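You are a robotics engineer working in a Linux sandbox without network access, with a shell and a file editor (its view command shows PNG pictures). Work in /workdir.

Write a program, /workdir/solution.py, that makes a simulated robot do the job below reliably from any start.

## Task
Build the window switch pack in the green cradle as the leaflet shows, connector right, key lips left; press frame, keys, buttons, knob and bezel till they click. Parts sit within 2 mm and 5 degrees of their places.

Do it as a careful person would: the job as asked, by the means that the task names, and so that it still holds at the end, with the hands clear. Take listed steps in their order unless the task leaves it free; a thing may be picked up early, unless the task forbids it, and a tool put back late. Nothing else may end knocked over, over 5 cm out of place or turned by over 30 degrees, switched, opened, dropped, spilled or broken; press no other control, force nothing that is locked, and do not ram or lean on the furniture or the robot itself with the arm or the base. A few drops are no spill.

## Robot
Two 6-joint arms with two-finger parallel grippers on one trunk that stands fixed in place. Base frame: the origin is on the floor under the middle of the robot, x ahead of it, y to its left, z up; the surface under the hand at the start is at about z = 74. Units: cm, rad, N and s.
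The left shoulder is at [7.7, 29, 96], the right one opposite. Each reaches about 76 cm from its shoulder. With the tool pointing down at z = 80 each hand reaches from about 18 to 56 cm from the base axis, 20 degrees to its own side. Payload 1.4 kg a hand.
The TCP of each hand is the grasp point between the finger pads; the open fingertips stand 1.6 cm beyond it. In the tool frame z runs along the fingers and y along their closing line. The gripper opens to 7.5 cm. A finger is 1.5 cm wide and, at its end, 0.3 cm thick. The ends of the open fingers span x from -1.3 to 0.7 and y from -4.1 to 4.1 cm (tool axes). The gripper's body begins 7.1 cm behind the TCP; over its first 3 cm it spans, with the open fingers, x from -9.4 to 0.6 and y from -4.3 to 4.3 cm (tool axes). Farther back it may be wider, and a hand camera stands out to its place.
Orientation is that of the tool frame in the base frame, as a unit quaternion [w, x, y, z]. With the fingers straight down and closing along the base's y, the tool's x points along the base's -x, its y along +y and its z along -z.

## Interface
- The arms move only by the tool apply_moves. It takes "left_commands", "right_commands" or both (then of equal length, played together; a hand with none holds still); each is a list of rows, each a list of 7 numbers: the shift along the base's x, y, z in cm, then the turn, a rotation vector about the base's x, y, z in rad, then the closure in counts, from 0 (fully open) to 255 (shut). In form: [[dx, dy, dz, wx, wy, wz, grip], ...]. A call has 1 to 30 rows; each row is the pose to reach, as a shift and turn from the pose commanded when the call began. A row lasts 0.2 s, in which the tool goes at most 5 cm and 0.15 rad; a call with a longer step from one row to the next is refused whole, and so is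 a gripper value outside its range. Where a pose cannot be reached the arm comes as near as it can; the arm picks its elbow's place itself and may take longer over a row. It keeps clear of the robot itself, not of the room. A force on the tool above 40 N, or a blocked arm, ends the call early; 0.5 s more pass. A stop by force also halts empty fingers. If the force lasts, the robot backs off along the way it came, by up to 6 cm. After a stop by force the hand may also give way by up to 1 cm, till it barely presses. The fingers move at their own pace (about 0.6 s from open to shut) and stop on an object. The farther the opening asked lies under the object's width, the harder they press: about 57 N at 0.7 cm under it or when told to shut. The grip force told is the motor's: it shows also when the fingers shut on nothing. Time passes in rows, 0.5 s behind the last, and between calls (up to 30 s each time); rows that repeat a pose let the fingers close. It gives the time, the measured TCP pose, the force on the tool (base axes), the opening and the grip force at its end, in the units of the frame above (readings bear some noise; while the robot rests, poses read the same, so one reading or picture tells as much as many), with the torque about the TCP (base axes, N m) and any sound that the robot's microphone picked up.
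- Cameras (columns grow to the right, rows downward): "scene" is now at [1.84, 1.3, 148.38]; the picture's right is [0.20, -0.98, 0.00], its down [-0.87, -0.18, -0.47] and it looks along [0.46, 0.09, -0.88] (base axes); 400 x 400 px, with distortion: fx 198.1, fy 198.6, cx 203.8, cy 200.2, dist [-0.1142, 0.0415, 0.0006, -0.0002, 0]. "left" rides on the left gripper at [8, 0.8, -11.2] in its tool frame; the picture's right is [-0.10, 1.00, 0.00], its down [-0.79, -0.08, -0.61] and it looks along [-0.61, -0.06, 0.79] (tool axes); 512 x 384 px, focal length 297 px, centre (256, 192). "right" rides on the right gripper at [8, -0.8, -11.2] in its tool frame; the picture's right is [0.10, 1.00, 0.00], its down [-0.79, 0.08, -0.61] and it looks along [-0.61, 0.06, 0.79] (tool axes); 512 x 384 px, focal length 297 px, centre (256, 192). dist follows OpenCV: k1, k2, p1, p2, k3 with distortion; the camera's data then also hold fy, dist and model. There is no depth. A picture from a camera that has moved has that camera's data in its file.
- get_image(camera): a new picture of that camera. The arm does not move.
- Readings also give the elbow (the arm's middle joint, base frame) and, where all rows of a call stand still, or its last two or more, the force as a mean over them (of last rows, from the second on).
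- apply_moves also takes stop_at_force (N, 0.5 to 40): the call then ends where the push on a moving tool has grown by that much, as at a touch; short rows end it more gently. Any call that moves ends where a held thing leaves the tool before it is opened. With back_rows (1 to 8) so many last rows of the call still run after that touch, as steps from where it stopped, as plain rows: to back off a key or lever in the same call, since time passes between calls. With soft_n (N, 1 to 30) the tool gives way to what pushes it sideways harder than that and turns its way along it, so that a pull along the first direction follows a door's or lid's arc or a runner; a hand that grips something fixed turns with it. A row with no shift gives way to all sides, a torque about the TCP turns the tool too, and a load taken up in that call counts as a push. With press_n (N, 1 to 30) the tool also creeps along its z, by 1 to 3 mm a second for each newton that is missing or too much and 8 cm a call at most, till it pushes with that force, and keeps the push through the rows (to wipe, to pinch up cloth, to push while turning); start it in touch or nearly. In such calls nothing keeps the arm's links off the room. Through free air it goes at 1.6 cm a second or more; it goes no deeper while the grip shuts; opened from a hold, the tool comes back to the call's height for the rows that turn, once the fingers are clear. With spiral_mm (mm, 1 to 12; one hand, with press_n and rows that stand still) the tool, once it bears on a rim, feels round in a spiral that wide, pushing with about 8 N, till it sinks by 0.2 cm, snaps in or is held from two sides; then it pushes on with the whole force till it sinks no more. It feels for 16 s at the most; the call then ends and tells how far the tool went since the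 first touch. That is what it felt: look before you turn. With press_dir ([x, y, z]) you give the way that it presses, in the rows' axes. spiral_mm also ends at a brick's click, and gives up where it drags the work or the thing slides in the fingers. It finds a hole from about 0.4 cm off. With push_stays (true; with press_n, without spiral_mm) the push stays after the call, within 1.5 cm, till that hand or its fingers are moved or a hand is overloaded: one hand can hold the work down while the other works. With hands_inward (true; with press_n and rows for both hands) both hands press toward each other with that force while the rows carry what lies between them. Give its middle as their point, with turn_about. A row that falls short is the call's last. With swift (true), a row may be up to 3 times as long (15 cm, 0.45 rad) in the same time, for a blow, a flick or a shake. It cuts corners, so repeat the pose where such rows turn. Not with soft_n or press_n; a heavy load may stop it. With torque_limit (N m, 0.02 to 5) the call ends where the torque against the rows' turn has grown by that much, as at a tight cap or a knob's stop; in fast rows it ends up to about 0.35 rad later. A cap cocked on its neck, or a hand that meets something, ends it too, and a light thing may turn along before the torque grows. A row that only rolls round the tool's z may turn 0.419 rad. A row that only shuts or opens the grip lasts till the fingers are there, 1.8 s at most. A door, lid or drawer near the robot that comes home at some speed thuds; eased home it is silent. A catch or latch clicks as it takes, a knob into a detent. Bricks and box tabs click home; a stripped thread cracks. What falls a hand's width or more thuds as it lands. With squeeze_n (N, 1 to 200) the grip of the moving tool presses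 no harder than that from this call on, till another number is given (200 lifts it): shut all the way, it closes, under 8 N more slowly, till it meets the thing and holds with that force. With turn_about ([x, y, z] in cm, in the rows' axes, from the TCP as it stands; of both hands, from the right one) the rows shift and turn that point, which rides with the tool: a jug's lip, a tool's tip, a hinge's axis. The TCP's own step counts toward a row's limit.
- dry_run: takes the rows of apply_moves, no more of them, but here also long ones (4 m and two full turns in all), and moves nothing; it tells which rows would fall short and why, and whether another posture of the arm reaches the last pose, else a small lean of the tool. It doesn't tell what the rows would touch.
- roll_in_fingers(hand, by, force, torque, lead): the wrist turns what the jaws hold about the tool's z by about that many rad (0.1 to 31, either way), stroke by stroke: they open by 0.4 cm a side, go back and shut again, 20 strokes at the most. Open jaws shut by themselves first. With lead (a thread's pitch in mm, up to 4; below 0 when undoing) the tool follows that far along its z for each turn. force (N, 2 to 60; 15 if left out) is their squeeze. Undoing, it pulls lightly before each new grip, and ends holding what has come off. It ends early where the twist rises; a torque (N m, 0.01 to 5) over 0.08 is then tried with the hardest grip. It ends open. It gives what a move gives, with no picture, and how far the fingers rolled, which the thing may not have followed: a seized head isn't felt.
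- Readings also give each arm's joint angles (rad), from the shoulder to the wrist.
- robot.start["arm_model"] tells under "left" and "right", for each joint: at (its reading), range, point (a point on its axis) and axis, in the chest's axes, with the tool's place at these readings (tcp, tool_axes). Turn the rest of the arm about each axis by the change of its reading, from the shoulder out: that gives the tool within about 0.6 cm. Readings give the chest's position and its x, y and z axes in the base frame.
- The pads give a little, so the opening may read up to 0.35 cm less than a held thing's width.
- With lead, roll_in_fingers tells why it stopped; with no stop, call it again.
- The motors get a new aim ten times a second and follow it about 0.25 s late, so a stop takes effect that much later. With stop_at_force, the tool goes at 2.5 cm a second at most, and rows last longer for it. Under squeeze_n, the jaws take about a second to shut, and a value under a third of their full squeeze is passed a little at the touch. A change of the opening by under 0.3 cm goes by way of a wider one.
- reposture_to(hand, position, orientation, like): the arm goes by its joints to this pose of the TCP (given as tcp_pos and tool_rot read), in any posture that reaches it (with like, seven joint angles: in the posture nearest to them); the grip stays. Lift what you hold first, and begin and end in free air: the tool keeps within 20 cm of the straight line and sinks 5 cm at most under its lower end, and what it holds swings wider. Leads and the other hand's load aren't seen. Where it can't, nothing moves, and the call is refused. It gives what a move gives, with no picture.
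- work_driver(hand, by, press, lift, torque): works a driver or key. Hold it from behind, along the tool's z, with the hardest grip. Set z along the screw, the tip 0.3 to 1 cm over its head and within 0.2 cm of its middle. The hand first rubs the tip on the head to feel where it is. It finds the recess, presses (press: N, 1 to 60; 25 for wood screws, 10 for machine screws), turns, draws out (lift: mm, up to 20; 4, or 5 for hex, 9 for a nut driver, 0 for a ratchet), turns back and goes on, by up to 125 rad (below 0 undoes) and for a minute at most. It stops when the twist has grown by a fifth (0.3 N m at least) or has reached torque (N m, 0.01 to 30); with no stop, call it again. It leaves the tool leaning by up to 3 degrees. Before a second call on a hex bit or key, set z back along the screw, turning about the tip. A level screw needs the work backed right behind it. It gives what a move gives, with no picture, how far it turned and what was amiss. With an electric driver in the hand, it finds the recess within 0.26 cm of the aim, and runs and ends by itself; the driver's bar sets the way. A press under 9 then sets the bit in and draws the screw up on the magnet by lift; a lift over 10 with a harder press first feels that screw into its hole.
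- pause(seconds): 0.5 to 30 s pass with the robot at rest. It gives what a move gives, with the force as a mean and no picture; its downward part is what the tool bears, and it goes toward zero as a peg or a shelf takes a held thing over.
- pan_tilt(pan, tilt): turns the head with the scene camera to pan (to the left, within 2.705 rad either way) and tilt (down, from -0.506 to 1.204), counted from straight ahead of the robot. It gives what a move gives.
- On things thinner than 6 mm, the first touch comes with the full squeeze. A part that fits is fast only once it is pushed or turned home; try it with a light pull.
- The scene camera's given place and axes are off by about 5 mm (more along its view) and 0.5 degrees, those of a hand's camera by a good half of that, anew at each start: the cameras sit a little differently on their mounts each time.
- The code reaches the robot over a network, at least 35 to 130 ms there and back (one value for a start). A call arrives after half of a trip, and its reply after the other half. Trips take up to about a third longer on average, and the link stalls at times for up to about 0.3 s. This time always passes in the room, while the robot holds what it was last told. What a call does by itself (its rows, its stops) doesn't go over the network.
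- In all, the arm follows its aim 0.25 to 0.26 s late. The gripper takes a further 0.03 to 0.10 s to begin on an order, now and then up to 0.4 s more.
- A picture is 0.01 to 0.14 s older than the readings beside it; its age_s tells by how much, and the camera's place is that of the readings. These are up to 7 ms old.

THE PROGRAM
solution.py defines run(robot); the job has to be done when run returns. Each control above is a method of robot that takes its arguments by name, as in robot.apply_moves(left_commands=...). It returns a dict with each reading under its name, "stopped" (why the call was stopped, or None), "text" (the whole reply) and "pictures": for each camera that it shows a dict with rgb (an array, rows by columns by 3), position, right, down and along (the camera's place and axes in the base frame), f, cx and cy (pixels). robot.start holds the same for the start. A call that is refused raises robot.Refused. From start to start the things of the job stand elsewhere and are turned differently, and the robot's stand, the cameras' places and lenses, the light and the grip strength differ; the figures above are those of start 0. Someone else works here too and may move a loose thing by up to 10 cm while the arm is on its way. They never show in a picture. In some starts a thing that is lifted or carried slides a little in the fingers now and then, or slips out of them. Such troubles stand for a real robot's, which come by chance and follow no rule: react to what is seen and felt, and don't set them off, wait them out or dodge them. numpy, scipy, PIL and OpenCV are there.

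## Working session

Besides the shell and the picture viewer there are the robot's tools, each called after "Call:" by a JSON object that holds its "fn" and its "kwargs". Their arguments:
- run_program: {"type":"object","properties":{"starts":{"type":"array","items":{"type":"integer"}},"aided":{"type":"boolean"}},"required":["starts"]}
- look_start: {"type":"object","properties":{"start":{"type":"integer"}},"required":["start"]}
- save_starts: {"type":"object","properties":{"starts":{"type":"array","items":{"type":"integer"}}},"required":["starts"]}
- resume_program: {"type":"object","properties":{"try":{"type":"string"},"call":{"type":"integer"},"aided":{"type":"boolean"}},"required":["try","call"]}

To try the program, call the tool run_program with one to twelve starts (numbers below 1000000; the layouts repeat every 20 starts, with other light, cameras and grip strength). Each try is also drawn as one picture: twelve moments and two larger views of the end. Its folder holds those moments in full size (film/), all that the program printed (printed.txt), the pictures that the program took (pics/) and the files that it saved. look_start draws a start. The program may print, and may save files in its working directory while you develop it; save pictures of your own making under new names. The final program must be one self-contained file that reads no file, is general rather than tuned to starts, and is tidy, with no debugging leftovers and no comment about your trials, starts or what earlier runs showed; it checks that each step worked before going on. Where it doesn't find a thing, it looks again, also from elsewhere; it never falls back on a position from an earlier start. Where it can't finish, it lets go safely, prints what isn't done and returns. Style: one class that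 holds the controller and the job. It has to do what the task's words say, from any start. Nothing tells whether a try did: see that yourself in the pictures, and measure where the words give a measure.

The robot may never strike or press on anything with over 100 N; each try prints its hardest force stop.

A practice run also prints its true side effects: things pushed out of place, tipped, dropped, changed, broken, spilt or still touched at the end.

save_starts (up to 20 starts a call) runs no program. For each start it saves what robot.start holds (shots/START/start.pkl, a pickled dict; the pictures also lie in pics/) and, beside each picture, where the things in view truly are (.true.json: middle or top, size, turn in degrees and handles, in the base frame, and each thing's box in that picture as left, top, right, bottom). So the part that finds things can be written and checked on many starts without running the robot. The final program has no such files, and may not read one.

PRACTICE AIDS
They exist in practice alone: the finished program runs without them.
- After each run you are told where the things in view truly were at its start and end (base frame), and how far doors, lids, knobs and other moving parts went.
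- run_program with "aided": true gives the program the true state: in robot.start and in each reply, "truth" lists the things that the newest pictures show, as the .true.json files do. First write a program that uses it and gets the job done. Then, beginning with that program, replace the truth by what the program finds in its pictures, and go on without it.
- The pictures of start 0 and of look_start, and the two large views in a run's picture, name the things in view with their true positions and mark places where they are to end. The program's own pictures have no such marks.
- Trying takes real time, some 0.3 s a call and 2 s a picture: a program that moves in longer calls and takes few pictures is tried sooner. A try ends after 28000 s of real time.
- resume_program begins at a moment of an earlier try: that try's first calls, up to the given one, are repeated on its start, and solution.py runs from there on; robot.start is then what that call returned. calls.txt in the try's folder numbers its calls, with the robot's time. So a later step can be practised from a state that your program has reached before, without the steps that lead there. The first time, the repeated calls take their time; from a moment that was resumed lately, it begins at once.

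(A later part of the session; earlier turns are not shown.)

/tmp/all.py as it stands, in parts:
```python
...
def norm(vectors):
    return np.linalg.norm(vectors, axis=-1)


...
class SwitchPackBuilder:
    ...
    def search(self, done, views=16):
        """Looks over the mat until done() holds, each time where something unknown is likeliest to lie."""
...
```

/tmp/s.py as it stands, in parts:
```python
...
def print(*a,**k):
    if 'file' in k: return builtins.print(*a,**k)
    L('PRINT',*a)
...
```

```bash
cd /workdir/dev; cat src/h_plan.py; cat tap.py e13.py; cat s2.sh l.sh
```

```text
    # ---------------------------------------------------------------------------------------------------- planning

    def seat(self, step):
        """Where a part belongs, given where the part that guides it has been seen."""
        base = world(self.base_of(step))
        return pose((*base[:2, 3], TABLE), (0, 0, heading(base))) @ step.seat

    def base_of(self, step):
        return next(thing for thing in [self.cradle] + self.built if thing.kind == step.base)

    def besides(self, thing):
        return [other for other in self.things if other is not thing]

    def posture_costs(self, arm, tools, care=1):
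        """How badly the arm stands at tool poses near the table; a stretched arm moves less exactly."""
        cost = np.full(tools.shape[:-2], np.inf)
        over_table = (tools[..., 2, :3] @ HAND_SPHERES[:, :3].T - HAND_SPHERES[:, 3]).min(-1) + tools[..., 2, 3] - TABLE
        possible = (over_table > 0.4) & (tools[..., 2, 2] < 0)
        if possible.any():
            _, slack, bend = self.reach(arm, tools[possible])
            reached = (slack > 0.05) & (bend > LEAST_BEND + 0.01)
            possible[possible] = reached
            room = np.minimum(self.clearance(arm, tools[possible], NARROW), over_table[possible])
            strain = care * 0.25 / bend ** 2 + 30 * np.maximum(0.42 - bend, 0) + 3 * np.maximum(0.25 - slack, 0)
            cost[possible] = strain[reached] + np.maximum(1.3 - room, 0) + np.where(room > 0.2, 0, np.inf)
        return cost + care * (tools[..., 2, 0] + 0.2) ** 2

    def finger_room(self, tool, width, obstacles):
        """The opening that leaves the fingers most room between the part and the obstacles, and that room."""
        openings = np.minimum(width + np.array([0.35, 0.6, 0.9, 1.3, 1.8]), OPEN)
        points = np.array([moved(tool, finger_points(opening)) for opening in openings])
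        distances = np.minimum(distance_to(obstacles + self.room[1:2], points), distance_to(self.room[:1], points + (0, 0, HOVER)) - 0.8)
        rooms = np.minimum(distances.min(1), (openings - width) / 2)
        return openings[(rooms + 0.02 * openings).argmax()], rooms.max()

    def crowding_cost(self, tool, width, obstacles):
        """How badly other things stand in the way of a grip."""
        hand_room = (distance_to(obstacles, moved(tool, HAND_SPHERES[:, :3])) - HAND_SPHERES[:, 3]).min()
        room = min(self.finger_room(tool, width, obstacles)[1], hand_room)
        return 3 * max(0.5 - room, 0) + 20 * max(0.1 - room, 0)

    def rests_for(self, thing):
        """Poses in which a part could be put down, on the mat or, for the flat parts, on the rails; and a cost for each.

        Mat that has not been seen to be bare is the last resort.
        """
        others, cells, shape = self.besides(thing), self.cells(), thing.shape
        spots = cells[self.on_mat(cells, 3) & (distance_to(others, cells) > 3.3)]
        turns = [resting(thing.kind, rotation((0, 0, yaw)) @ lie, (0, 0, 0)) for yaw in np.radians(np.arange(0, 360, 15))
                 for lie, _ in LIES["key"][:6 if has_tumbled(thing) else 1]]
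        rests = self.random.permutation((np.array([pose((*spot[:2], TABLE)) for spot in spots])[:, None] @ turns).reshape(-1, 4, 4))
        grid = [np.linspace(shape.low[0], shape.high[0], 12), (-3, -1, 1, 3)] if thing.kind in LONG else [(-1.5, 0, 1.5)] * 2
        footprint = np.array(list(itertools.product(*grid, [0.5])))
        points = carried(rests, footprint)
        index = (moved(inverse(self.bench.local), points)[..., 1::-1] - self.mat[0, ::-1] - 1) / 2
        bare = ndimage.map_coordinates(self.bare, np.moveaxis(index, -1, 0), order=0).all(1)
        free, on_rails, count = self.on_mat(points, 1).all(1), [], 1500 if has_tumbled(thing) else 600
        if thing.kind in LONG:
            free &= distance_to(others, points - (0, 0, 0.3)).min(1) > 1
            on_rails = [world(rails) @ pose((0, y, rails.shape.high[2]), (0, 0, yaw)) for rails in others for y in (-3.5, 0, 3.5)
                        for yaw in (0, np.pi) if rails.kind == "rails"]
            on_rails = [rest for rest in on_rails
                        if distance_to([other for other in others if other.kind != "rails"], moved(rest, footprint)).min() > 1]
        sure = [*on_rails, *rests[free & bare][:count]]
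        rests = np.array([*sure, *rests[free & ~bare][:count // 2]]).reshape(-1, 4, 4)
        by_wall = np.maximum(11 - distance_to(self.room[1:], rests[:, :3, 3]), 0)
        return rests, 0.2 * by_wall + 5 * (np.arange(len(rests)) >= len(sure))

    def plan(self, thing, step):
        """Which arm takes a part and how; and, unless it can be built in so, where it is put down for a new grip.

        The hand can hardly swing by a right angle, so a part that has tumbled is let go a little tilted.
        """
        grips, obstacles = grips_on(thing.kind), self.besides(thing)
        place = raised(world(thing), max(0, TABLE - moved(world(thing), box_corners(thing.shape))[:, 2].min()))

        def costs(places, care=1, tilt=np.eye(4)):
            tools = places[:, None] @ (grips.tools @ tilt)
            lowest = tools[..., 2, 3] + FINGER_END * tools[..., 2, 2] - FINGER_HALF * np.abs(tools[..., 2, 0])
            return np.stack([self.posture_costs(arm, tools, care) + np.where(lowest > TABLE - 0.06, 0, np.inf) for arm in self.arms], 1)

        def crowding(where, k):
            return self.crowding_cost(where @ grips.tools[k], grips.widths[k], obstacles)

        def crowding_at_rest(n):
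            return crowding(rests[n], k) + crowding(rests[n], (retaking[n] + onward).min(0).argmin())

        taking = costs(place[None])[0] + grips.costs
        for arm, tool in self.failures:
            taking[int(arm is self.arms[1])] += np.exp(-((place @ grips.tools - tool) ** 2 @ (8, 8, 8, 0.1)).sum(1))
        overturned, rest = thing.kind in LONG and place[2, 2] < 0.6, None
        direct = costs(self.seat(step)[None], 3)[0] + np.where(grips.final, 0, np.inf)
        onward = direct = np.zeros_like(direct) if overturned else direct
        cost, (side, k) = cheapest(taking + direct, lambda _, k: crowding(place, k))
        if not overturned and cost > direct.min() + REGRIP + taking.min():
            rests, doubts = self.rests_for(thing)
            tilt = pose(FINGERTIP, (0, -0.1 * has_tumbled(thing), 0)) @ pose(-FINGERTIP)
            retaking = costs(rests) + grips.costs
            putting = costs(rests, 1, tilt) if has_tumbled(thing) else retaking - grips.costs
            for _ in range(4):
                via = REGRIP + putting + (2 * doubts + (retaking + onward).min((1, 2)))[:, None, None]
                onward = np.minimum(direct, via.min(0, initial=np.inf))
            cost, (side, k) = cheapest(taking + onward, lambda _, k: crowding(place, k))
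            if onward[side, k] < direct[side, k]:
                rest = rests[cheapest(via[:, side, k], crowding_at_rest)[1]] @ grips.tools[k] @ tilt @ inverse(grips.tools[k])
        return Record(thing=thing, arm=self.arms[side], grip=grips.tools[k], width=grips.widths[k], overturned=overturned,
                      rest=rest, cost=cost)

    def plan_meeting(self, giver):
        """A pose in the air for a flat part that is held from the wrong side, and the other hand's grip on it there."""
        def is_free(arm, tools):
            tools = np.stack([tools, tools @ STAND_OFF])
            _, slack, bend = self.reach(arm, tools)
            free = (slack > 0.15) & (bend > 0.5) & (carried(tools, HAND_SPHERES[:, :3])[..., 2].min(-1) > CRUISE + 2)
            free[free] = self.clearance(arm, tools[free], OPEN) > 3
            return free.all(0)

        def cost(plan):
            tool = plan.place @ plan.grip
            room = self.separation(taker, np.array([tool, tool @ STAND_OFF]), plan.place @ own, with_load=False).min()
            return plan.cost + (tool @ taker.mount.local)[2, 2] + max(5 - room, 0)

        taker, thing, own, grips = self.other(giver), giver.held, inverse(giver.held.local), grips_on(giver.held.kind)
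        useful = np.flatnonzero((grips.tools[:, 2, 2] < -0.7) & (grips.tools[:, 2, 0] < 0.01) & (grips.widths > 4)
                                & (np.abs(grips.tools[:, 0, 3] - own[0, 3]) > 5.5))
        places = np.array([pose(self.random.uniform((26, -18, CRUISE + 6), (50, 18, CRUISE + 28)), turn)
                           for turn in self.random.normal(0, 1.5, (40000, 3))])
        places = places[is_free(giver, places @ own)]
        options = self.random.permutation(np.argwhere(is_free(taker, places[:, None] @ grips.tools[useful])))[:800]
        if not len(options):
            raise Setback(f"the {thing.kind} cannot be turned over")
        return min((Record(thing=thing, arm=taker, place=places[n], grip=grips.tools[useful[k]] @ pose((0, 0, 0.2)),
                           width=grips.widths[useful[k]], cost=grips.costs[useful[k]]) for n, k in options), key=cost)


# ======== DEV HARNESS
import pickle, time, traceback, re, os
LOG=open('log.txt','w')
np.set_printoptions(precision=2,suppress=True,linewidth=220)
def L(*a): print(*a,file=LOG,flush=True)
USUAL=re.compile(r"(left|right)_(tcp_pos|tool_rot|ft_force|mean force|torque|finger_gap|grip_force|joint angles|elbow)|stopped|text|time|chest|head pan|pictures|taken|truth|(left|right) joints allow")
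class Tap:
    def __init__(s,robot):
        s.r=robot; s.start=robot.start; s.Refused=robot.Refused; s.n=0; s.f=open('calls.pkl','wb'); pickle.dump(('start',{},dict(robot.start)),s.f); s.t=0; s.odd=[]
    def mark(s,tag,**kw): pickle.dump(('mark',dict(kw,tag=tag),None),s.f); s.f.flush()
    def __getattr__(s,name):
        def call(**kw):
            s.n+=1
            out=getattr(s.r,name)(**kw); o=dict(out)
            o['pictures']={c:{**p,'rgb':None} for c,p in (out.get('pictures') or {}).items()}; o['n']=s.n
            pickle.dump((name,kw,o),s.f); s.f.flush(); s.t=out.get('time',s.t)
            if out.get('truth'): s.truth=out['truth']
            odd={k:v for k,v in out.items() if not USUAL.match(k)}
            if out.get('stopped'): odd['stopped']=out['stopped']
            if odd and not (name=='dry_run' and not any('short' in k for k in odd)): L('   !',s.n,name,str(odd)[:300]); s.odd.append(odd)
            return out
        return call
NAMES={'dark grey housing':'housing','green circuit board':'board','silicone key pad':'pad','white guide frame':'frame','grey trim bezel':'bezel','orange pusher':'pusher','silver window key':'silver key','black window key':'black key','red push button':'red button','green push button':'green button','blue push button':'blue button','black mirror knob':'knob'}
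def mm(a,b): return (offset(a,b)*[10,10,10,57.3,57.3,57.3]).round(1)
def desc(t): return f"{t.kind}@{t.local[:3,3].round(1)}{np.degrees(heading(t.local)):.0f}/{np.degrees(np.arccos(np.clip(t.local[2,2],-1,1))):.0f} s{t.share:.2f}x{t.count:.0f}"
class Dev(SwitchPackBuilder):
    def snapshot(s,tag,views):
        s.robot.mark(tag,n=s.robot.n,cams=[world(v) for v in views],bench=s.bench.local,mat=s.mat,leaflet=s.room[1].local,things=[dict(kind=t.kind,pose=world(t),share=t.share,count=t.count,sigma=t.sigma,held=t.parent is not s.bench,built=t.step is not None) for t in s.things],
            arms=[dict(hand=a.hand.local,mount=a.mount.local,gap=a.gap if a.held else a.opening,zero=a.zero,joints=a.joints,lead=a.lead,opening=a.opening) for a in s.arms])
    def look(s,arms,focus=()):
        t=time.process_time(); v=super().look(arms,focus); s.snapshot('look',v)
        L(f' look#{s.robot.n} t={s.robot.t} cpu={time.process_time()-t:.1f}',*[f'{a.name[0]}{mm(np.eye(4),a.trim)}' for a in arms],' '.join(f"{'*'*among(t,focus)}{t.kind[:3]}{t.share:.2f}" for t in s.things if t.count and (among(t,focus) or t.share<.6)),*[f'held{mm(a.held.prior,a.held.local)}' for a in arms if a.held]); return v
    def plan(s,t,st):
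        p=super().plan(t,st); L('plan',desc(t),p and (p.arm.name,round(-np.degrees(np.arcsin((world(t)@p.grip)[2,0]))),round(float(p.cost),1),p.rest is not None)); return p
    def settle(s,arm,target,point,m,tries=8):
        n=s.robot.n;e=lambda:((moved(s.tool(arm),point)-moved(target,point))*10).round(1);a=e();r=super().settle(arm,target,point,m,tries);L(f'   settle#{n}',a,*([s.robot.n-n,e()] if s.robot.n>n else []),round(r,1));return r
    def rel(s,arm,step): return mm(s.seat(step),s.tool(arm)@arm.held.local)
    def take_stock(s,view,*a):
        t=time.process_time(); old=list(s.things); super().take_stock(view,*a); s.snapshot('stock',[view])
        for x in old:
            if not among(x,s.things): L('   - lost',desc(x))
        for x in s.things:
            if not among(x,old): L('   + new',desc(x),f"e{getattr(x,'error',0):.2f} m{getattr(x,'merit',0):.2f}")
        if time.process_time()-t>.2: L(f'   stock cpu={time.process_time()-t:.1f}')
import builtins
def print(*a,**k):
    if 'file' in k: return builtins.print(*a,**k)
    L('PRINT',*a)
class Dev2(Dev):
    def tr(s,th):
        c=[x for x in getattr(s.robot,'__dict__').get('truth',[]) if NAMES.get(x['name'])==th.kind]
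        if c: x=min(c,key=lambda x:norm(x['centre']-world(th)[:3,3]));return x['centre'],x['yaw'],x['tilt'],x['foot_top_z']
    def build_in(s,step): L('=====',step.kind,s.robot.n,s.robot.t);s.step=step;return super().build_in(step)
    def align(s,arm,step,sc): super().align(arm,step,sc);L('sunk',s.robot.n,s.rel(arm,step))
    def press(s,arm,T,p,f,*a): r=super().press(arm,T,p,f,*a);L('press',f,s.robot.n,((moved(s.tool(arm),p)-moved(T,p))@s.bench.local[:3,:3]*10).round(1));return r
    def take_hold(s,arm,plan,w): super().take_hold(arm,plan,w);L('gap',s.robot.n,arm.gap,plan.width,mm(inverse(plan.grip),arm.held.local))
    def seat_error(s,th,st): e=super().seat_error(th,st);L('seat',mm(s.seat(st),world(th)),round(th.share,2),s.tr(th));return e
    def tap(s,spot,*a): L('TAP',s.robot.n,spot,*a);return super().tap(spot,*a)
    def view_point(s,p,*a,**k): r=super().view_point(p,*a,**k);L('  view',moved(inverse(s.bench.local),p)[:2].round(),r and r.name);return r
    def survey(s,v,h): super().survey(v,h);s.robot.mark('survey',n=s.robot.n,clutter=s.clutter,promise=s.promise,bare=s.bare)
def run(robot):
    t=Tap(robot); b=Dev2(t)
    try: b.build();builtins.print(len(b.built),b.snaps,b.pops)
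    except Exception: L(traceback.format_exc()); builtins.print('EXC',len(b.built))
bash sm.sh $@ | sed -E 's/ (hou|boa|pad|fra|pus|sil|bla|red|kno|gre|blu|bez)[0-9]+( (hou|boa|pad|fra|pus|sil|bla|red|kno|gre|blu|bez)[0-9]+)* ((hou|boa|pad|fra|pus|sil|bla|red|kno|gre|blu|bez)[0-9]+)/ \4/g; s/! The switch pack is built./OK/' | paste - - | cut -c1-700
python3 lg.py $1 $2 $3 $4 300 "${5:-.}" | grep -v -E "so far.: [^,]*(, the hardest at [0-9]+ N.)?}$" | sed -E 's/array\(//g; s/[][(),]/ /g; s/  +/ /g; s/ button//g; s/PRINT Trying again: the/!/' | cut -c1-${W:-110}
```

```bash
cd /workdir/dev; cat src/g_see.py
```

```text
    # ------------------------------------------------------------------------------------------------------ seeing

    def overview(self):
        """A picture from the scene camera, and the pixels in it that the arms may hide."""
        view = picture_view(self.robot.get_image(camera="scene")["pictures"]["scene"])
        return view, np.any([shadowed(view, *self.outline(arm, self.tool(arm))) for arm in self.arms], 0)

    def find_bench(self, choice):
        """Finds the cradle, the mat and the leaflet with the scene camera, which turns if they are not in view.

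        choice tells how many of the likeliest places for the cradle have proved wrong.
        """
        for arm in self.arms:
            self.withdraw(arm)
        pan, tilt = self.robot.start["head pan, tilt"]
        for turn in (0, 0.6, -0.6):
            if abs(self.reply["head pan, tilt"][0] - pan - turn) > 0.1:
                self.note(self.robot.pan_tilt(pan=pan + turn, tilt=tilt))
            view, hidden = self.overview()
            mat = mat_coloured(view.soft) & (view.soft[..., 2] > 90)
            pixels = np.argwhere(ndimage.binary_opening(mat, np.ones((5, 5))))[:, ::-1]
            if len(pixels) < 800:
                continue
            within = cv2.fillConvexPoly(np.zeros(mat.shape, np.uint8), cv2.convexHull(pixels.astype(np.int32)), 1) > 0
            middle = np.median(on_plane(view, pixels, TABLE), 0)
            for _, place in flat_candidates(view, ["cradle"], middle, 40, hidden & ~mat | ~within)[choice:]:
                facing_away = place[:2, 1] @ place[:2, 3] < 0
                self.bench = node(pose((*place[:2, 3], TABLE), (0, 0, heading(place) + np.pi * facing_away)))
                self.cradle = node(pose((0, 0, PLATE)), self.bench, SHAPES["cradle"], kind="cradle", step=None)
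                self.mat, bounds = surroundings(view, self.bench, hidden & ~mat)
                self.things, self.room, self.sightings = [self.cradle], self.room[:1] + bounds, []
                self.promise = self.nearness(self.bench.local[:3, 3], 30)
                self.clutter, self.bare = np.full(self.promise.shape, 0.1), np.zeros(self.promise.shape, bool)
                self.survey(view, hidden)
                for arm in self.arms:
                    arm.folded = self.parking_pose(arm)
                return self.calibrate()
        raise Setback("the cradle is not in view")

    def survey(self, view, hidden):
        """Notes where the scene camera shows something on the mat that is not known."""
        level = np.log(view.soft + 20)
        tint = level - level.mean(2, keepdims=True) * 0.75
        mat = cv2.erode(mat_coloured(view.soft).astype(np.float32), np.ones((3, 3)))[..., None]
        usual = cv2.GaussianBlur(tint * mat, (0, 0), 7) / (cv2.GaussianBlur(mat, (0, 0), 7)[..., None] + 1e-6)
        view.usable = view.usable * ~ndimage.binary_dilation(hidden | silhouettes(view, self.room[:2]), iterations=4)
        self.chart(view, np.clip(norm(tint - usual) * 8 - 1, 0, 1) * ~silhouettes(view, self.things, 4), 150)

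    def parking_pose(self, arm):
        """The folded pose that is turned as far from the other arm as the walls allow."""
        tools = np.array([folded_pose(arm.links, outward) for outward in (0.7, 0.35, 0)])
        centres, radii = self.outline(arm, tools)
        return tools[np.minimum((distance_to(self.room[1:], centres) - radii).min(1), 5).argmax()]

    def chart(self, view, surprise, reach):
        """Notes for the cells of the mat in view whether they are bare but for known things, and whether something else lies there."""
        points = self.cells()[:, :, None] + [(x, y, 0) for x, y in itertools.product(np.linspace(-0.8, 0.8, 5), repeat=2)]
        pixels, depth = project(view, points)
        usable = sample(view.usable, pixels) * (depth > 5) * (depth < reach)
        odd = np.clip(10 * (sample(np.float32(surprise), pixels) * usable).mean(2) - 0.3, 0, 1)
        whole = usable.min(2) > 0.5
        self.clutter = np.where(whole, odd, np.maximum(self.clutter, odd))
        known = silhouettes(view, [thing for thing in self.things if not self.is_loose(thing) or thing.local[2, 3] < 0.3
                                   or thing.kind not in LONG], 2)
        self.bare[whole] = (sample(np.maximum(tones(view.soft)[..., 0], known), pixels).mean(2) - odd)[whole] > 0.93

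    def calibration_slopes(self, arm, joints):
        """The hand's pose, and how it changes on the bench with each arm's zero and stand errors and the bench's place."""
        tool, slopes = arm.stand @ chain(arm.links, joints)[0], np.zeros((6, 25))

        def rigid(pivot):
            return np.block([[np.eye(3), np.cross(np.eye(3), tool[:3, 3] - pivot).T], [np.zeros((3, 3)), np.eye(3)]])

        first = 11 * (arm is self.arms[1])
        slopes[:, first:first + 11] = np.c_[jacobian(arm.links, joints, tool[:3, 3]), rigid(arm.links.base)[:, :5]]
        slopes[:, 22:] = -rigid(self.bench.local[:3, 3])[:, [0, 1, 5]]
        return tool, np.kron(np.eye(2), tool[:3, :3].T) @ slopes

    def calibrate(self):
        """Fits the arms' errors and the bench's place to the hand poses that the pictures have shown."""
        stiffness = np.array([0.01, 0.015, 0.02, 0.04, 0.04, 0.04, 0.3, 0.3, 0.3, 0.012, 0.012] * 2 + [1.2, 1.2, 0.04]) ** -2
        for _ in range(3):
            state = np.r_[*(np.r_[arm.zero, arm.stand_error] for arm in self.arms),
                          (self.bench.local - self.bench.prior)[:2, 3], offset(self.bench.prior, self.bench.local)[5]]
            information, pull = np.diag(stiffness), -stiffness * state
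            for arm, joints, seen, certainty in self.sightings[:16] + self.sightings[16:][-50:]:
                tool, slopes = self.calibration_slopes(arm, joints + arm.zero)
                miss = offset(tool, self.bench.local @ seen)
                if len(self.sightings) > 10:
                    certainty = certainty / (1 + miss @ certainty @ miss / 30)
                information += slopes.T @ certainty @ slopes
                pull += slopes.T @ certainty @ miss
            self.doubt = np.linalg.inv(information)
            step = self.doubt @ pull
            for arm, change in zip(self.arms, (step[:11], step[11:22])):
                arm.zero, arm.stand_error = arm.zero + change[:6], arm.stand_error + change[6:]
                arm.stand = pose(arm.links.base + arm.stand_error[:3], (*arm.stand_error[3:], 0)) @ pose(-arm.links.base)
            self.bench.local = pose((*step[22:24], 0)) @ self.bench.local @ pose(turn=(0, 0, step[24]))

    def hand_nodes(self, arm):
        """The hand as a node that pictures may correct, with its fingers, its palm and what it holds."""
        arm.trim = np.eye(4)
        slopes = self.calibration_slopes(arm, arm.joints)[1]
        arm.hand = node(self.tool(arm), sigma=np.sqrt(np.diag(slopes @ self.doubt @ slopes.T) + HAND_SIGMA ** 2))
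        gap = arm.gap if arm.held else arm.opening
        arm.fingers = [node(pose((0, side * gap / 2, 0)), arm.hand, shape) for side, shape in zip(BOTH, FINGERS)]
        if arm.held:
            arm.held.parent = arm.hand
        return arm.fingers + [node(np.eye(4), arm.hand, PALM)]

    def picture(self, arm):
        """A picture from the hand's camera. Its place tells the joints' readings, which may still have changed."""
        view = picture_view(self.robot.get_image(camera=arm.name)["pictures"][arm.name], arm.gains)
        arm.gains, arm.joints = view.gains, solve_joints(arm.links, view.local @ inverse(arm.mount.prior))[0]
        view.usable[288:] = 0
        return view

    def attach(self, arm, view):
        """Puts the view on the hand, and masks the fingers, the other arm, the robot's chest and the leaflet."""
        if len(arm.views) < 4 and not arm.held and arm.opening > 2:
            self.fit_mount(arm, view)
        view.parent, view.local = arm.hand, arm.mount.local
        other = self.other(arm)
        fingers = sorted(other.fingers, key=lambda finger: norm((world(finger) - world(view))[:3, 3]))
        view.usable = view.usable * ~silhouettes(view, arm.fingers + fingers[:1 if other.held else 2], 2)
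        view.usable *= ~shadowed(view, *arm_spheres(other.links, self.tool(other), other.joints), self.room[:2])

    def relocate(self, thing, views, scene):
        """Fits a thing that may have moved, or may glare, from several starts, and keeps what agrees best with all the views."""
        origin, prior, sigma, best = thing.local, thing.prior, thing.sigma, (-1,)
        starts = [(np.eye(4), (3, 2), 0), (np.eye(4), (14, 4, 2), 0)]
        if "button" in thing.kind and self.is_loose(thing):
            starts += [(change, reaches, 60) for change, reaches, _ in starts]
        for own in (view for view in views if view.parent is thing.parent and len(views) > 1):
            tip, camera = moved(inverse(origin), [FINGERTIP, own.local[:3, 3]])
            starts[1:1] = [(pose(unit(camera - tip) * shift), (3, 2), 0) for shift in (0.25, -0.25, 0.5, -0.5)]
        for k, (change, reaches, thing.glare) in enumerate(starts):
            thing.local, thing.prior = origin @ change, prior @ change
            result = fit([(view, thing) for view in views], [thing], scene, reaches)
            weights = np.minimum(result.count, 20)
            score = result.share @ weights / (weights.sum() + 1) - 0.05 * (k > 0) - 0.05 * (reaches[0] > 6)
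            best = (score, thing.local, thing.prior, thing.sigma, thing.glare) if score > best[0] else best
            if best[0] > (0.6 if result.count.sum() > 120 else 0.8):
                break
            thing.sigma = np.maximum(sigma, thing.play)
        _, thing.local, thing.prior, thing.sigma, thing.glare = best

    def fit_mount(self, arm, view):
        """Finds how the camera sits on the hand, from the fingers in its first pictures."""
        fingers = [node(finger.local, shape=finger.shape) for finger in arm.fingers]
        arm.views.append((Record(**{**vars(view), "local": np.eye(4), "parent": arm.mount}), fingers))
        fit([(arm.views[-1][0], finger) for finger in fingers], [arm.mount], fingers, (14, 5, 3) if len(arm.views) == 1 else (3,))
        for reach in (2, 1.5):
            found = [probes(old, finger, pair) for old, pair in arm.views for finger in pair]
            adjust([match(probe, reach) for probe in found if probe], [arm.mount], 0.3 + 0.4 * reach)

    def look(self, arms, focus=()):
        """Takes a picture with each arm's camera and corrects the hands and the things in view by them.

        Each thing that was compared gets, as its share, how much of its outline was found.
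        """
        views = [self.picture(arm) for arm in arms]
        scene = self.things + [part for arm in self.arms for part in self.hand_nodes(arm)]
        pairs = []
        for arm, view in zip(arms, views):
            self.attach(arm, view)
            view.scene = scene
            pairs += [(view, thing) for thing in self.landmarks(view, focus)]
            self.register(arm, [pair for pair in pairs if pair[0] is view and among(self.bench, lineage(pair[1]))], scene)
        free = [thing for thing in self.things if thing.sigma is not None and any(thing is pair[1] for pair in pairs)]
        for thing in free:
            held = among(thing, [arm.held for arm in self.arms])
            thing.before, thing.prior = thing.local, thing.prior if held else thing.local
            if held or max(thing.sigma[:3]) > 0.12:
                self.relocate(thing, [view for view, other in pairs if other is thing], scene)
        free = [arm.hand for arm in arms] + free
        result = fit(pairs, free, scene, (3, 1.5, 1.5))
        for thing in self.things:
            mine = [k for k, pair in enumerate(pairs) if pair[1] is thing]
            thing.count, thing.glare = result.count[mine].sum(), 0
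            thing.share = result.share[mine] @ result.count[mine] / max(thing.count, 1)
        self.learn(arms, free, result.information)
        return views

    def register(self, arm, pairs, scene):
        """Places the hand roughly by the things on the bench, searching wider while they do not agree."""
        hand, sigma = arm.hand, arm.hand.sigma
        best = (0.3, hand.local, sigma)
        rolls = (0, 0.08, -0.08, 0.15, -0.15) if norm(sigma[3:]) > 0.04 else (0,)
        for widening, roll in itertools.product((1, 4), rolls):
            hand.local, hand.sigma = hand.prior @ pose(turn=(0, 0, roll)), widening * sigma
            vague = 300 * (norm(hand.sigma[:3]) / 25 + norm(hand.sigma[3:]))
            result = fit(pairs, [hand], scene, (min(2.5 * vague, 60),) * int(vague > 4) + (12, 5) * int(vague > 10) + (4, 2))
            share = result.share @ result.count / (result.count.sum() + 20 * widening) - 0.02 * widening
            best = (share, hand.local, hand.sigma) if share > best[0] else best
            if share > 0.6 or result.count.sum() < 100 and len(rolls) == 1:
                break
        _, hand.local, hand.sigma = best

    def landmarks(self, view, focus):
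        """The things that a picture shows best, and those of special interest."""
        sizes = []
        for thing in self.things:
            pixels, depth = project(view, moved(world(thing), thing.shape.mids[::3]))
            visible = sample(view.usable, pixels) * (depth > 2) * (depth < 45)
            sizes.append(visible.sum() / max(depth.mean(), 10) ** 2 + among(thing, focus))
        return [self.things[k] for k in np.argsort(sizes)[::-1][:9] if sizes[k] > 0.008]

    def learn(self, arms, free, information):
        """Keeps what a fit has shown: how sure the things' places are now, and where the hands truly were."""
        prior = np.concatenate([np.square(item.sigma) for item in free]) ** -1
        doubt = np.linalg.inv(information + np.diag(prior))
        for thing, sigma in list(zip(free, np.sqrt(np.diag(doubt)).reshape(-1, 6)))[len(arms):]:
            if thing.share > (0.5 if thing.lit else 0.3):
                least = np.repeat([1, 1 / norm(thing.shape.high)], 3) * (0.1 if self.is_loose(thing) else 0.03)
                thing.sigma = np.minimum(thing.sigma, np.maximum(1.5 * sigma, least))
            else:
                thing.local = thing.before
        seen = [inverse(self.bench.local) @ arm.hand.local for arm in self.arms]
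        for k, arm in enumerate(arms):
            own = slice(6 * k, 6 * k + 6)
            gained = (np.linalg.inv(doubt[own, own]) - np.diag(prior[own])) / 3
            certainty = gained @ np.linalg.inv(np.eye(6) + np.diag(HAND_SIGMA ** 2) @ gained)
            joints = arm.joints + FLEX * weight_torques(arm.links, arm.joints) - BACKLASH * arm.lead
            if all(old[0] is not arm or np.abs(old[1] - joints).max() > 0.08 for old in self.sightings[-6:]):
                self.sightings.append((arm, joints, seen[arm is self.arms[1]], certainty))
        self.calibrate()
        for arm, local in zip(self.arms, seen):
            arm.hand.local = self.bench.local @ local
< truncated lines 231-238 >
....kind)
        return kinds

    def take_stock(self, view, spared=None):
        """Forgets the things that the picture does not show where they were, and looks for those not known."""
        for thing in self.besides(spared):
            if (thing.share < 0.4 and thing.count >= 14 and self.is_loose(thing)
                    or thing.share < 0.3 and thing.count >= 60 and thing.kind in STANDS):
                self.forget(thing, view)
        view.on_mat = self.on_mat(on_plane(view, np.indices(view.usable.shape[::-1]).T, TABLE + 0.6), -3)
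        self.spot_large(view, LONG + STANDS[:1])
        self.spot_large(view, STANDS[1:])
        if self.stray in LONG and self.stray in self.missing():
            self.spot_fallen(view, self.stray)
        self.chart(view, self.spot_small(view), 45)

    def is_loose(self, thing):
        return thing.step is None and thing.parent is self.bench and thing.kind not in STANDS + ["cradle"]

    def new_thing(self, kind, place, sigma=None):
        return node(inverse(self.bench.local) @ place, self.bench, SHAPES[kind], sigma, kind=kind, step=None, share=0, count=0, play=0)

    def refine(self, view, thing, reaches, backdrop=()):
        result = fit([(view, thing)], [thing], [*view.scene, *backdrop], reaches)
        thing.share, thing.count = result.share[0], result.count[0]
        return thing

    def spot_large(self, view, kinds):
        """Adds the missing stands or flat parts of these kinds that the picture shows."""
        wanted = [kind for kind in kinds if kind in self.missing() and kind != self.stray]
        if not wanted:
            return
        hidden = silhouettes(view, [thing for thing in self.things if thing.kind not in STANDS + ["cradle"] * (kinds[0] in LONG)
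                                    or thing.kind in STANDS and kinds[0] in STANDS])
        middle = on_plane(view, np.array([256.0, 130]), TABLE)
        found = [self.fit_large(view, *guess) for guess in flat_candidates(view, wanted, middle, 30, hidden | ~view.on_mat)]
        for thing in sorted(found, key=lambda thing: -thing.share):
            taken = any(norm(world(old)[:2, 3] - world(thing)[:2, 3]) < 2.5 for old in self.things if old.kind in kinds)
            has_room = self.on_mat(world(thing)[:3, 3], 1) and distance_to([self.cradle], moved(world(thing), (0, 0, 0.4))) > 0
            if is_well_seen(view, thing) and has_room and thing.kind in self.missing() and not taken:
                thing.sigma = leeway(thing.local, 0.2, 0.02, *[0.2, 0.03] * (thing.kind in LONG))
                self.enter(thing, view)

    def enter(self, thing, view):
        self.things.append(thing)
        view.scene.append(thing)

    def spot_fallen(self, view, kind):
        """Adds a flat part that may have fallen, whichever way it lies: where most is unexplained, or on the cradle."""
        def fitted(turn, middle, reaches):
            place = bedded(SHAPES[kind], resting(kind, turn, middle), self.things)
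            thing = self.new_thing(kind, place, leeway(place, 2, 0.1, 0.3, 0.08))
            if place[2, 3] > TABLE + 0.3:
                thing.shape = SHAPES.get("lifted " + kind, thing.shape)
            thing.turn = turn
            return self.refine(view, thing, reaches)

        def merit(thing):
            return (thing.share - 0.3) * thing.share * np.sqrt(thing.count)

        unknown = cv2.GaussianBlur(np.float32(surprises(view, view.scene) * view.on_mat), (0, 0), 25)
        middles = [on_plane(view, np.array(cv2.minMaxLoc(unknown)[3], float), TABLE + 1.5), world(self.cradle)[:3, 3]]
        rough = [fitted(rotation((0, 0, yaw)) @ lie, middle, (45, 5, 4)) for middle in middles
                 for lie, period in LIES[kind] for yaw in np.radians(np.arange(0, period, 7.5))]
        found = [self.fit_large(view, *guess) for guess in flat_candidates(view, [kind], middles[0], 30, ~view.on_mat)]
        for guess in sorted(rough, key=merit)[-10:]:
            for thing in (guess, fitted(guess.turn, middle_of(guess), (20, 5, 4))):
                self.turn_right_way(view, thing)
                found.append(self.refine(view, thing, (4, 3, 3, 1.5)))
        self.dbg = found
        best = max(found, key=merit)
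        flipped = world(best) @ pose((0, 0, HANDLES[kind][0][3]), (0, np.pi, 0))
        twin = self.refine(view, self.new_thing(kind, flipped, best.sigma), (3, 1.5))
        thing = max(best, twin, key=lambda thing: (thing.share - 0.45) * thing.count)
        least_share = 0.55 if thing.count > 180 else 0.7
        if is_well_seen(view, thing, least_share) and self.on_mat(middle_of(thing), -2) and explained(view, thing) > 0:
            thing.sigma = leeway(thing.local, 0.3, 0.03, 0.3, 0.06)
            self.enter(thing, view)

    def fit_large(self, view, kind, place):
        """The best fit of a large thing near a place: on the mat or on a stand, tilted, or shifted along its length."""
        sight, best = place[:3, 3] - world(view)[:3, 3], None
        lies = [(0, 0.012, 0.002), (1.15, 0.15, 0.004), (0.6, 0.5, 0.08)][:1 if kind in STANDS else 3]
        for shift, (height, rise, lean) in itertools.product((0, 2, -2), lies):
            top = moved(place, (shift, 0, 0)) + sight / sight[2] * (height + 0.6 * SHAPES[kind].high[2] - 1.2)
            start = pose((*top[:2], TABLE + height), place[:3, :3])
            on_unseen_stand = height > 0 and kind == "board" and "rails" in self.missing()
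            backdrop = [node(raised(start, -height), shape=SHAPES["stand"])] * on_unseen_stand
            thing = self.refine(view, self.new_thing(kind, start, leeway(start, 1, 0.1, rise, lean)), (12, 5, 4, 3), backdrop)
            if thing.share > 0.45:
                self.turn_right_way(view, thing)
                self.refine(view, thing, (4, 3, 1.5), backdrop)
            best = thing if best is None or thing.share > best.share else best
            if not (0.25 if shift else 0.15) < best.share < (0.8 if shift else 0.9):
                break
        return best

    def turn_right_way(self, view, thing):
        """Turns a nearly symmetric thing by half a turn if the picture says so."""
        twin = node(thing.local @ pose(turn=(0, 0, np.pi)), thing.parent, thing.shape)
        fits = colour_fits(view, view.usable, [thing, twin], moved(world(thing), (0, 0, thing.shape.high[2] / 2)))
        if fits[1][0] > fits[0][0] + 0.03:
            thing.local = thing.prior = twin.local

    def tell_faces(self, view, thing):
        """Tells by the marks on its faces, and by its outline, which way round a small part fills its box."""
        places = world(thing) @ look_alikes(thing.shape)
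        twins = [self.new_thing(thing.kind, place, leeway(place, 0.3, 0.1, *ROCKING)) for place in places]
        bare_view, misfits, margin = Record(**{**vars(view), "scene": [old for old in view.scene if old is not thing]}), 0, 0.03
        if "button" not in thing.kind:
            shares = np.array([self.refine(bare_view, twin, (8, 3, 2)).share for twin in twins])
            gains = np.array([gain for gain, _, _ in colour_fits(view, view.usable, twins, middle_of(thing))])
            misfits, margin = -2 * gains - 4 * shares, 0.7
        misfits = misfits + mark_misfits(view, twins)
        self.dbg = (misfits, twins)
        if misfits.min() < misfits[0] - margin:
            twin = twins[misfits.argmin()]
            thing.local, thing.share = twin.local, max(thing.share, twin.share)
            thing.sigma = leeway(thing.local, 0.1, 0.05, *ROCKING)

    def spot_small(self, view):
        """Adds the small parts that the picture shows; returns what is still unexplained in it."""
        surprise = surprises(view, view.scene)
        for kinds, pixel, radius in colour_patches(view, surprise):
            middle = on_plane(view, pixel, TABLE + 0.8)
            distance = norm(middle - world(view)[:3, 3])
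            column, row = pixel.astype(int)
            plausible = (0.4 if len(kinds) > 1 else 0.2) < radius * distance / view.focal < 1.8
            if plausible and distance < 42 and self.on_mat(middle, -2) and surprise[row - 1:row + 2, column - 1:column + 2].any():
                thing = self.identify(view, surprise, kinds, middle)
                if not thing and self.stray in kinds and self.stray in self.missing():
                    sight = on_plane(view, pixel, TABLE + np.linspace(5, 0.8, 22)[:, None])
                    middle = sight[(ground(self.things, sight) + 0.85 > sight[:, 2]).argmax()]
                    thing = self.identify(view, surprise, [self.stray], middle, (0.25, 0.25))
                if thing:
                    self.enter(thing, view)
                    surprise = surprise * ~silhouettes(view, [thing], 2)
        return surprise

    def on_mat(self, points, margin):
        """Whether points lie over the mat and in front of the leaflet."""
        beyond = np.abs(moved(inverse(self.bench.local), points)[..., :2] - self.mat.mean(0)) - np.ptp(self.mat, axis=0) / 2
        at_leaflet = moved(inverse(world(self.room[1])), points)
        return (beyond.max(-1) < -margin) & ((at_leaflet[..., 1] < -margin) | (np.abs(at_leaflet[..., 0]) > 21.5 + margin))

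    def identify(self, view, surprise, kinds, middle, unevenness=()):
        """The small part, and the way it lies, that explains the picture best around a point; None if none does.

        unevenness tells by how much a part that lies on other things may be raised and may lean.
        """
        best = None
        for tumbled in (False, True):
            guesses = [self.new_thing(kind, resting(kind, rotation((0, 0, yaw)) @ lie, middle - (0, 0, 0.8)))
                       for kind in kinds for lie, period in LIES[kind.split()[-1]][tumbled:None if tumbled else 1]
                       for yaw in np.radians(np.arange(0, period, 15))]
            fits = colour_fits(view, surprise, guesses, middle, 8)
            for thing, (gain, right_tone, shift) in sorted(zip(guesses, fits), key=lambda pair: -pair[1][0])[:2 + 2 * len(kinds)]:
                place = pose(shift) @ world(thing)
                whole = sample(view.usable, project(view, moved(place, box_corners(thing.shape)))[0]).mean()
                if whole < 0.8 or right_tone < 0.6:
                    continue
                thing = self.new_thing(thing.kind, place, leeway(place, 0.25, 0.2, *(unevenness or ROCKING * tumbled)))
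                self.refine(view, thing, (4,) * len(unevenness) + (3, 2, 1.5))
                centre = middle_of(thing)
                (gain, _, _), = colour_fits(view, surprise, [thing], centre)
                thing.merit = gain * (0.5 + thing.share) * (0.85 if tumbled else 1)
                if thing.share > 0.7 and thing.count >= 12 and gain > 0.25 and distance_to(self.things, centre) > 0.25:
                    best = thing if best is None or thing.merit > best.merit else best
            if best and best.share > 0.88:
                break
        return best

    def view_point(self, point, distance=30, pixel=(256, 85), arms=None, avoid=None):
        """Brings a hand's camera over a point, looking down as steeply as it can, and returns that arm.

        avoid collects the directions that the point has been seen from; a new one is preferred.
        """
        options = []
        for arm in arms or [arm for arm in self.arms if not arm.held]:
            tools, sights, cost = self.vantages(arm, point, distance, pixel)
            if len(tools):
                cost += 2 * np.arccos(sights[:, 2]) + 0.5 * (self.separation(arm, tools) < 0)
                for sight in avoid or []:
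                    cost += 2 * np.exp(-(norm(sights - sight) / 0.4) ** 2)
                options.append((cost.min(), arm, tools[cost.argmin()], sights[cost.argmin()]))
        if not options:
            return None
        _, arm, tool, sight = min(options, key=lambda option: option[0])
        if avoid is not None:
            avoid.append(sight)
        centres, radii = self.outline(self.other(arm), self.tool(self.other(arm)))
        if (norm(np.cross(centres - point, sight)) - radii).min() < 0.45 * distance:
            self.withdraw(self.other(arm))
        arm.opening = (6, 3, 5, 4, NARROW)[len(arm.views)]
        self.travel(arm, tool)
        return arm

    def calibrate_arms(self):
        """Shows the cradle to each hand's camera from several sides."""
        for arm in sorted(self.arms, key=lambda arm: norm(arm.links.base - self.bench.local[:3, 3])):
            sights, good = [], 0
            for distance, pixel in [(24, (256, 85)), (19, (256, 85)), (27, (95, 120)), (27, (417, 120))] * 2:
                if good < 4 and self.view_point(world(self.cradle)[:3, 3], distance, pixel, [arm], sights):
                    kept = len(self.sightings)
                    view, = self.look([arm], [self.cradle])
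                    if self.cradle.share > 0.45:
                        good += 1
                        self.take_stock(view)
                    else:
                        del self.sightings[kept:]
                        self.calibrate()
            if good < 2:
                raise Setback(f"the {arm.name} hand's camera does not find the cradle")

    def search(self, done, views=16):
        """Looks over the mat until done() holds, each time where something unknown is likeliest to lie."""
        sights = []
        for k in range(views):
            if done():
                break
            if k % 4 == 0:
                for arm in self.arms[:k]:
                    self.withdraw(arm)
                self.survey(*self.overview())
            cells = self.cells()
            interest = ndimage.gaussian_filter(self.clutter * self.on_mat(cells, 1.5) + 0.002, 1.5, mode="constant")
            point = cells.reshape(-1, 3)[(np.sqrt(interest) * self.promise).argmax()]
            self.promise *= 1 - 0.7 * self.nearness(point, 7)
            arm = self.view_point(point, avoid=sights)
            del sights[:-2]
            if arm:
                self.take_stock(*self.look([arm]))
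        return done()

    def nearness(self, point, radius):
        """For each cell of the mat: 1 near the point, falling to 0 beyond the radius."""
        return self.on_mat(self.cells(), 0) / (1 + (norm((self.cells() - point)[..., :2]) / radius) ** 4)

    def cells(self):
        """A grid of points over the mat."""
        x, y = np.meshgrid(*(np.arange(low + 1, high, 2) for low, high in self.mat.T))
        return moved(self.bench.local, np.stack([x, y, np.ones_like(x)], -1))

    def forget(self, thing, *views):
        """Drops a thing from the map and from what views expect; the next search begins around where it was."""
        near = self.nearness(world(thing)[:3, 3], 11)
        self.promise, self.clutter = np.maximum(self.promise, 1.5 * near), np.maximum(self.clutter, 0.1 * near)
        self.things = self.besides(thing)
        for view in views:
            view.scene = [other for other in view.scene if other is not thing]
```

```bash
cd /workdir/dev; grep -h "get_image" ../runs/0{27,28,29,30}*/log.txt | grep '!' | cut -c1-200 | sed -E 's/[0-9]+//g' | sort | uniq -c | sort -rn | head -5; grep -E "look#(59|6|7)[0-9]+ " ../runs/030_start93/log.txt | sed -E 's/[lr]\[[^]]*\]//g; s/held.*//' | sed -n 1,40p | cut -c1-150; sed -n 225,240p src/g_see.py
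```

```text
 look#60 t=129.1 cpu=0.4   *cra0.82 *hou0.67 
 look#67 t=138.3 cpu=0.4   *cra0.90 *hou0.83
 look#71 t=147.1 cpu=0.1  
 look#73 t=153.1 cpu=0.2  *boa0.83
 look#78 t=161.5 cpu=0.2  *boa0.80 
 look#591 t=1053.5 cpu=0.2  *blu0.13
 look#594 t=1058.0 cpu=0.3  sil0.50
 look#596 t=1063.9 cpu=0.3  *blu0.83
 look#602 t=1073.4 cpu=0.4  cra0.02 fra0.23 sil0.09 bla0.09 bla0.16 *blu0.00 
 look#607 t=1086.7 cpu=1.0   *cra0.95 *fra0.69 sil0.27 bla0.43 kno0.01 *blu0.79 
 look#615 t=1102.3 cpu=0.7   *cra0.94 *fra0.69 sil0.40 bla0.43 kno0.03 *blu0.88 
 look#623 t=1117.4 cpu=0.9   *cra0.94 *fra0.72 sil0.45 bla0.42 kno0.03 *blu0.90 
 look#631 t=1132.7 cpu=0.9   *cra0.95 *fra0.72 sil0.36 bla0.46 kno0.05 *blu0.88 
 look#639 t=1148.1 cpu=0.9   *cra0.94 *fra0.72 sil0.50 bla0.43 kno0.04 *blu0.80 
 look#647 t=1163.6 cpu=0.8   *cra0.94 *fra0.72 sil0.49 bla0.44 kno0.04 *blu0.80 
 look#655 t=1179.2 cpu=0.8   *cra0.94 *fra0.71 sil0.46 bla0.42 kno0.06 *blu0.80 
 look#671 t=1221.5 cpu=0.7   *cra0.87 *fra0.69 sil0.27 sil0.60 bla0.57 *blu0.59 
 look#675 t=1232.5 cpu=0.3  *blu0.97 
 look#680 t=1240.2 cpu=0.4  *blu0.90
 look#682 t=1244.4 cpu=0.3  *blu0.93
 look#687 t=1251.7 cpu=0.3  *blu1.00 
 look#692 t=1262.2 cpu=0.8   *cra0.91 *fra0.72 sil0.12 bla0.59 *blu0.99 
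 look#697 t=1267.9 cpu=0.7   *cra0.91 *fra0.71 sil0.27 bla0.53 *blu1.00 
 look#700 t=1270.1 cpu=0.7   *cra0.92 *fra0.71 sil0.33 bla0.54 *blu0.99 
 look#713 t=1289.7 cpu=0.6   *cra0.91 sil0.58 bla0.54 *blu0.90
 look#715 t=1294.0 cpu=0.3  
 look#721 t=1302.6 cpu=0.6   *cra0.91 sil0.51 bla0.59 *blu0.90
 look#723 t=1306.6 cpu=0.3  
 look#729 t=1316.5 cpu=0.7   *cra0.90 sil0.59 *blu0.83
 look#737 t=1331.0 cpu=0.3  
 look#743 t=1343.5 cpu=0.3  sil0.40 sil0.57 kno0.15
 look#749 t=1355.1 cpu=0.3  sil0.43 kno0.08
 look#755 t=1367.2 cpu=0.3  
 look#761 t=1378.7 cpu=0.3  sil0.37
 look#767 t=1390.6 cpu=0.4  kno0.11
 look#774 t=1403.8 cpu=0.3  sil0.43 sil0.42 kno0.11
 look#781 t=1420.2 cpu=0.4  kno0.05
 look#790 t=1441.4 cpu=0.4  bla0.57 kno0.00
 look#793 t=1446.0 cpu=0.4  kno0.03
 look#795 t=1451.0 cpu=0.4  kno0.00 *blu0.96
            joints = arm.joints + FLEX * weight_torques(arm.links, arm.joints) - BACKLASH * arm.lead
            if all(old[0] is not arm or np.abs(old[1] - joints).max() > 0.08 for old in self.sightings[-6:]):
                self.sightings.append((arm, joints, seen[arm is self.arms[1]], certainty))
        self.calibrate()
        for arm, local in zip(self.arms, seen):
            arm.hand.local = self.bench.local @ local
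            if among(arm, arms):
                arm.trim = inverse(self.tool(arm)) @ arm.hand.local

    def missing(self):
        kinds = STANDS + [step.kind for step in STEPS]
        for thing in self.built + [thing for thing in self.things if not among(thing, self.built)]:
            if thing.kind in kinds:
                kinds.remove(thing.kind)
        return kinds
```

```bash
cd /workdir/dev; grep -n -A16 "look#591" ../runs/030_start93/log.txt | sed -E 's/  +/ /g' | cut -c1-200; python3 - <<'E'
import re,glob,numpy as np
T=[]
for f in glob.glob('/workdir/runs/0[23]*/log.txt'):
    if not re.search(r'/0(27|28|29|30)_',f): continue
    on=False
    for l in open(f):
        if l.startswith('====='): on=True
        if on and l.startswith(' look#'):
            for m in re.finditer(r' [lr]\[([^]]*)\]',l):
                v=np.array(m.group(1).split(),float);T.append((np.linalg.norm(v[:3]),np.linalg.norm(v[3:]),f[14:26],l[:12]))
a=np.array([t[:2] for t in T]);print(len(a),np.percentile(a,[50,90,99,99.9,100],axis=0).T.round(1))
print(sorted(T)[-6:])
E
```

```text
414: look#591 t=1053.5 cpu=0.2 l[ 0.1 -3.2 0.2 -0.4 0.1 0.1] *blu0.13
415- view [4. 9.] left
416- look#594 t=1058.0 cpu=0.3 l[ 1.6 -0.9 0.9 0. 0. -0.1] sil0.50
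417- + new blue button@[ 3.3 10.5 0. ]81/0 s0.99x32 e0.00 m2.42
418- stock cpu=1.1
419-plan blue button@[ 3.3 10.5 0. ]81/0 s0.99x32 ('left', 35, 2.7, False)
420- look#596 t=1063.9 cpu=0.3 l[ 3.4 5.1 -2.8 0. -1. 0.1] *blu0.83
421- stock cpu=1.0
422- settle#597 [ 0.4 -1.6 2.7] 0.8
423- settle#598 [-6.4 1.7 -3.6] 2 [-1.4 -0.6 -5.6] 0.8
424-gap 601 1.33 1.4 [1.5 0. 4.2 0. 0.3 0. ]
425- look#602 t=1073.4 cpu=0.4 l[-0.6 -0.1 -0.1 -0.2 -0.1 0.3] cra0.02 fra0.23 sil0.09 bla0.09 bla0.16 *blu0.00 held[0. 0. 0. 0. 0. 0.]
426- ! 604 apply_moves {'heard': 'pop'}
427- look#607 t=1086.7 cpu=1.0 l[ 4.2 1.2 -0.5 -0.1 0.7 0.1] r[-0.3 0.7 0.1 -0. -0. 0.1] *cra0.95 *fra0.69 sil0.27 bla0.43 kno0.01 *blu0.79 held[-0.3 0. 1.8 0. -1.2 -0. ]
428- ! 608 apply_moves {'heard': 'pop'}
429- settle#609 [-77.4 67.6 2.1] 4 [-81.5 70.7 3.5] 218.2
430- look#615 t=1102.3 cpu=0.7 l[ 0.4 1.2 0.4 -0.1 0. -0.1] r[-0.5 0.2 0.3 -0. -0.1 0. ] *cra0.94 *fra0.69 sil0.40 bla0.43 kno0.03 *blu0.88 held[-0.6 -0. 0.1 -0.1 1.2 0. ]
10335 [[ 0.7  1.4  2.1  4.4 16.1]
 [ 0.1  0.3  0.5  0.8  1.2]]
[(np.float64(6.248999919987198), np.float64(0.469041575982343), '028_start53/', ' look#626 t='), (np.float64(6.297618597533515), np.float64(0.812403840463596), '030_start93/', ' look#1007 t'), (np.float64(6.738694235532577), np.float64(1.004987562112089), '030_start93/', ' look#596 t='), (np.float64(6.9231495722683905), np.float64(0.4123105625617661), '027_start42/', ' look#352 t='), (np.float64(7.749838707999025), np.float64(0.24494897427831783), '027_start42/', ' look#402 t='), (np.float64(16.11396909516709), np.float64(0.48989794855663565), '028_start60/', ' look#145 t=')]
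```

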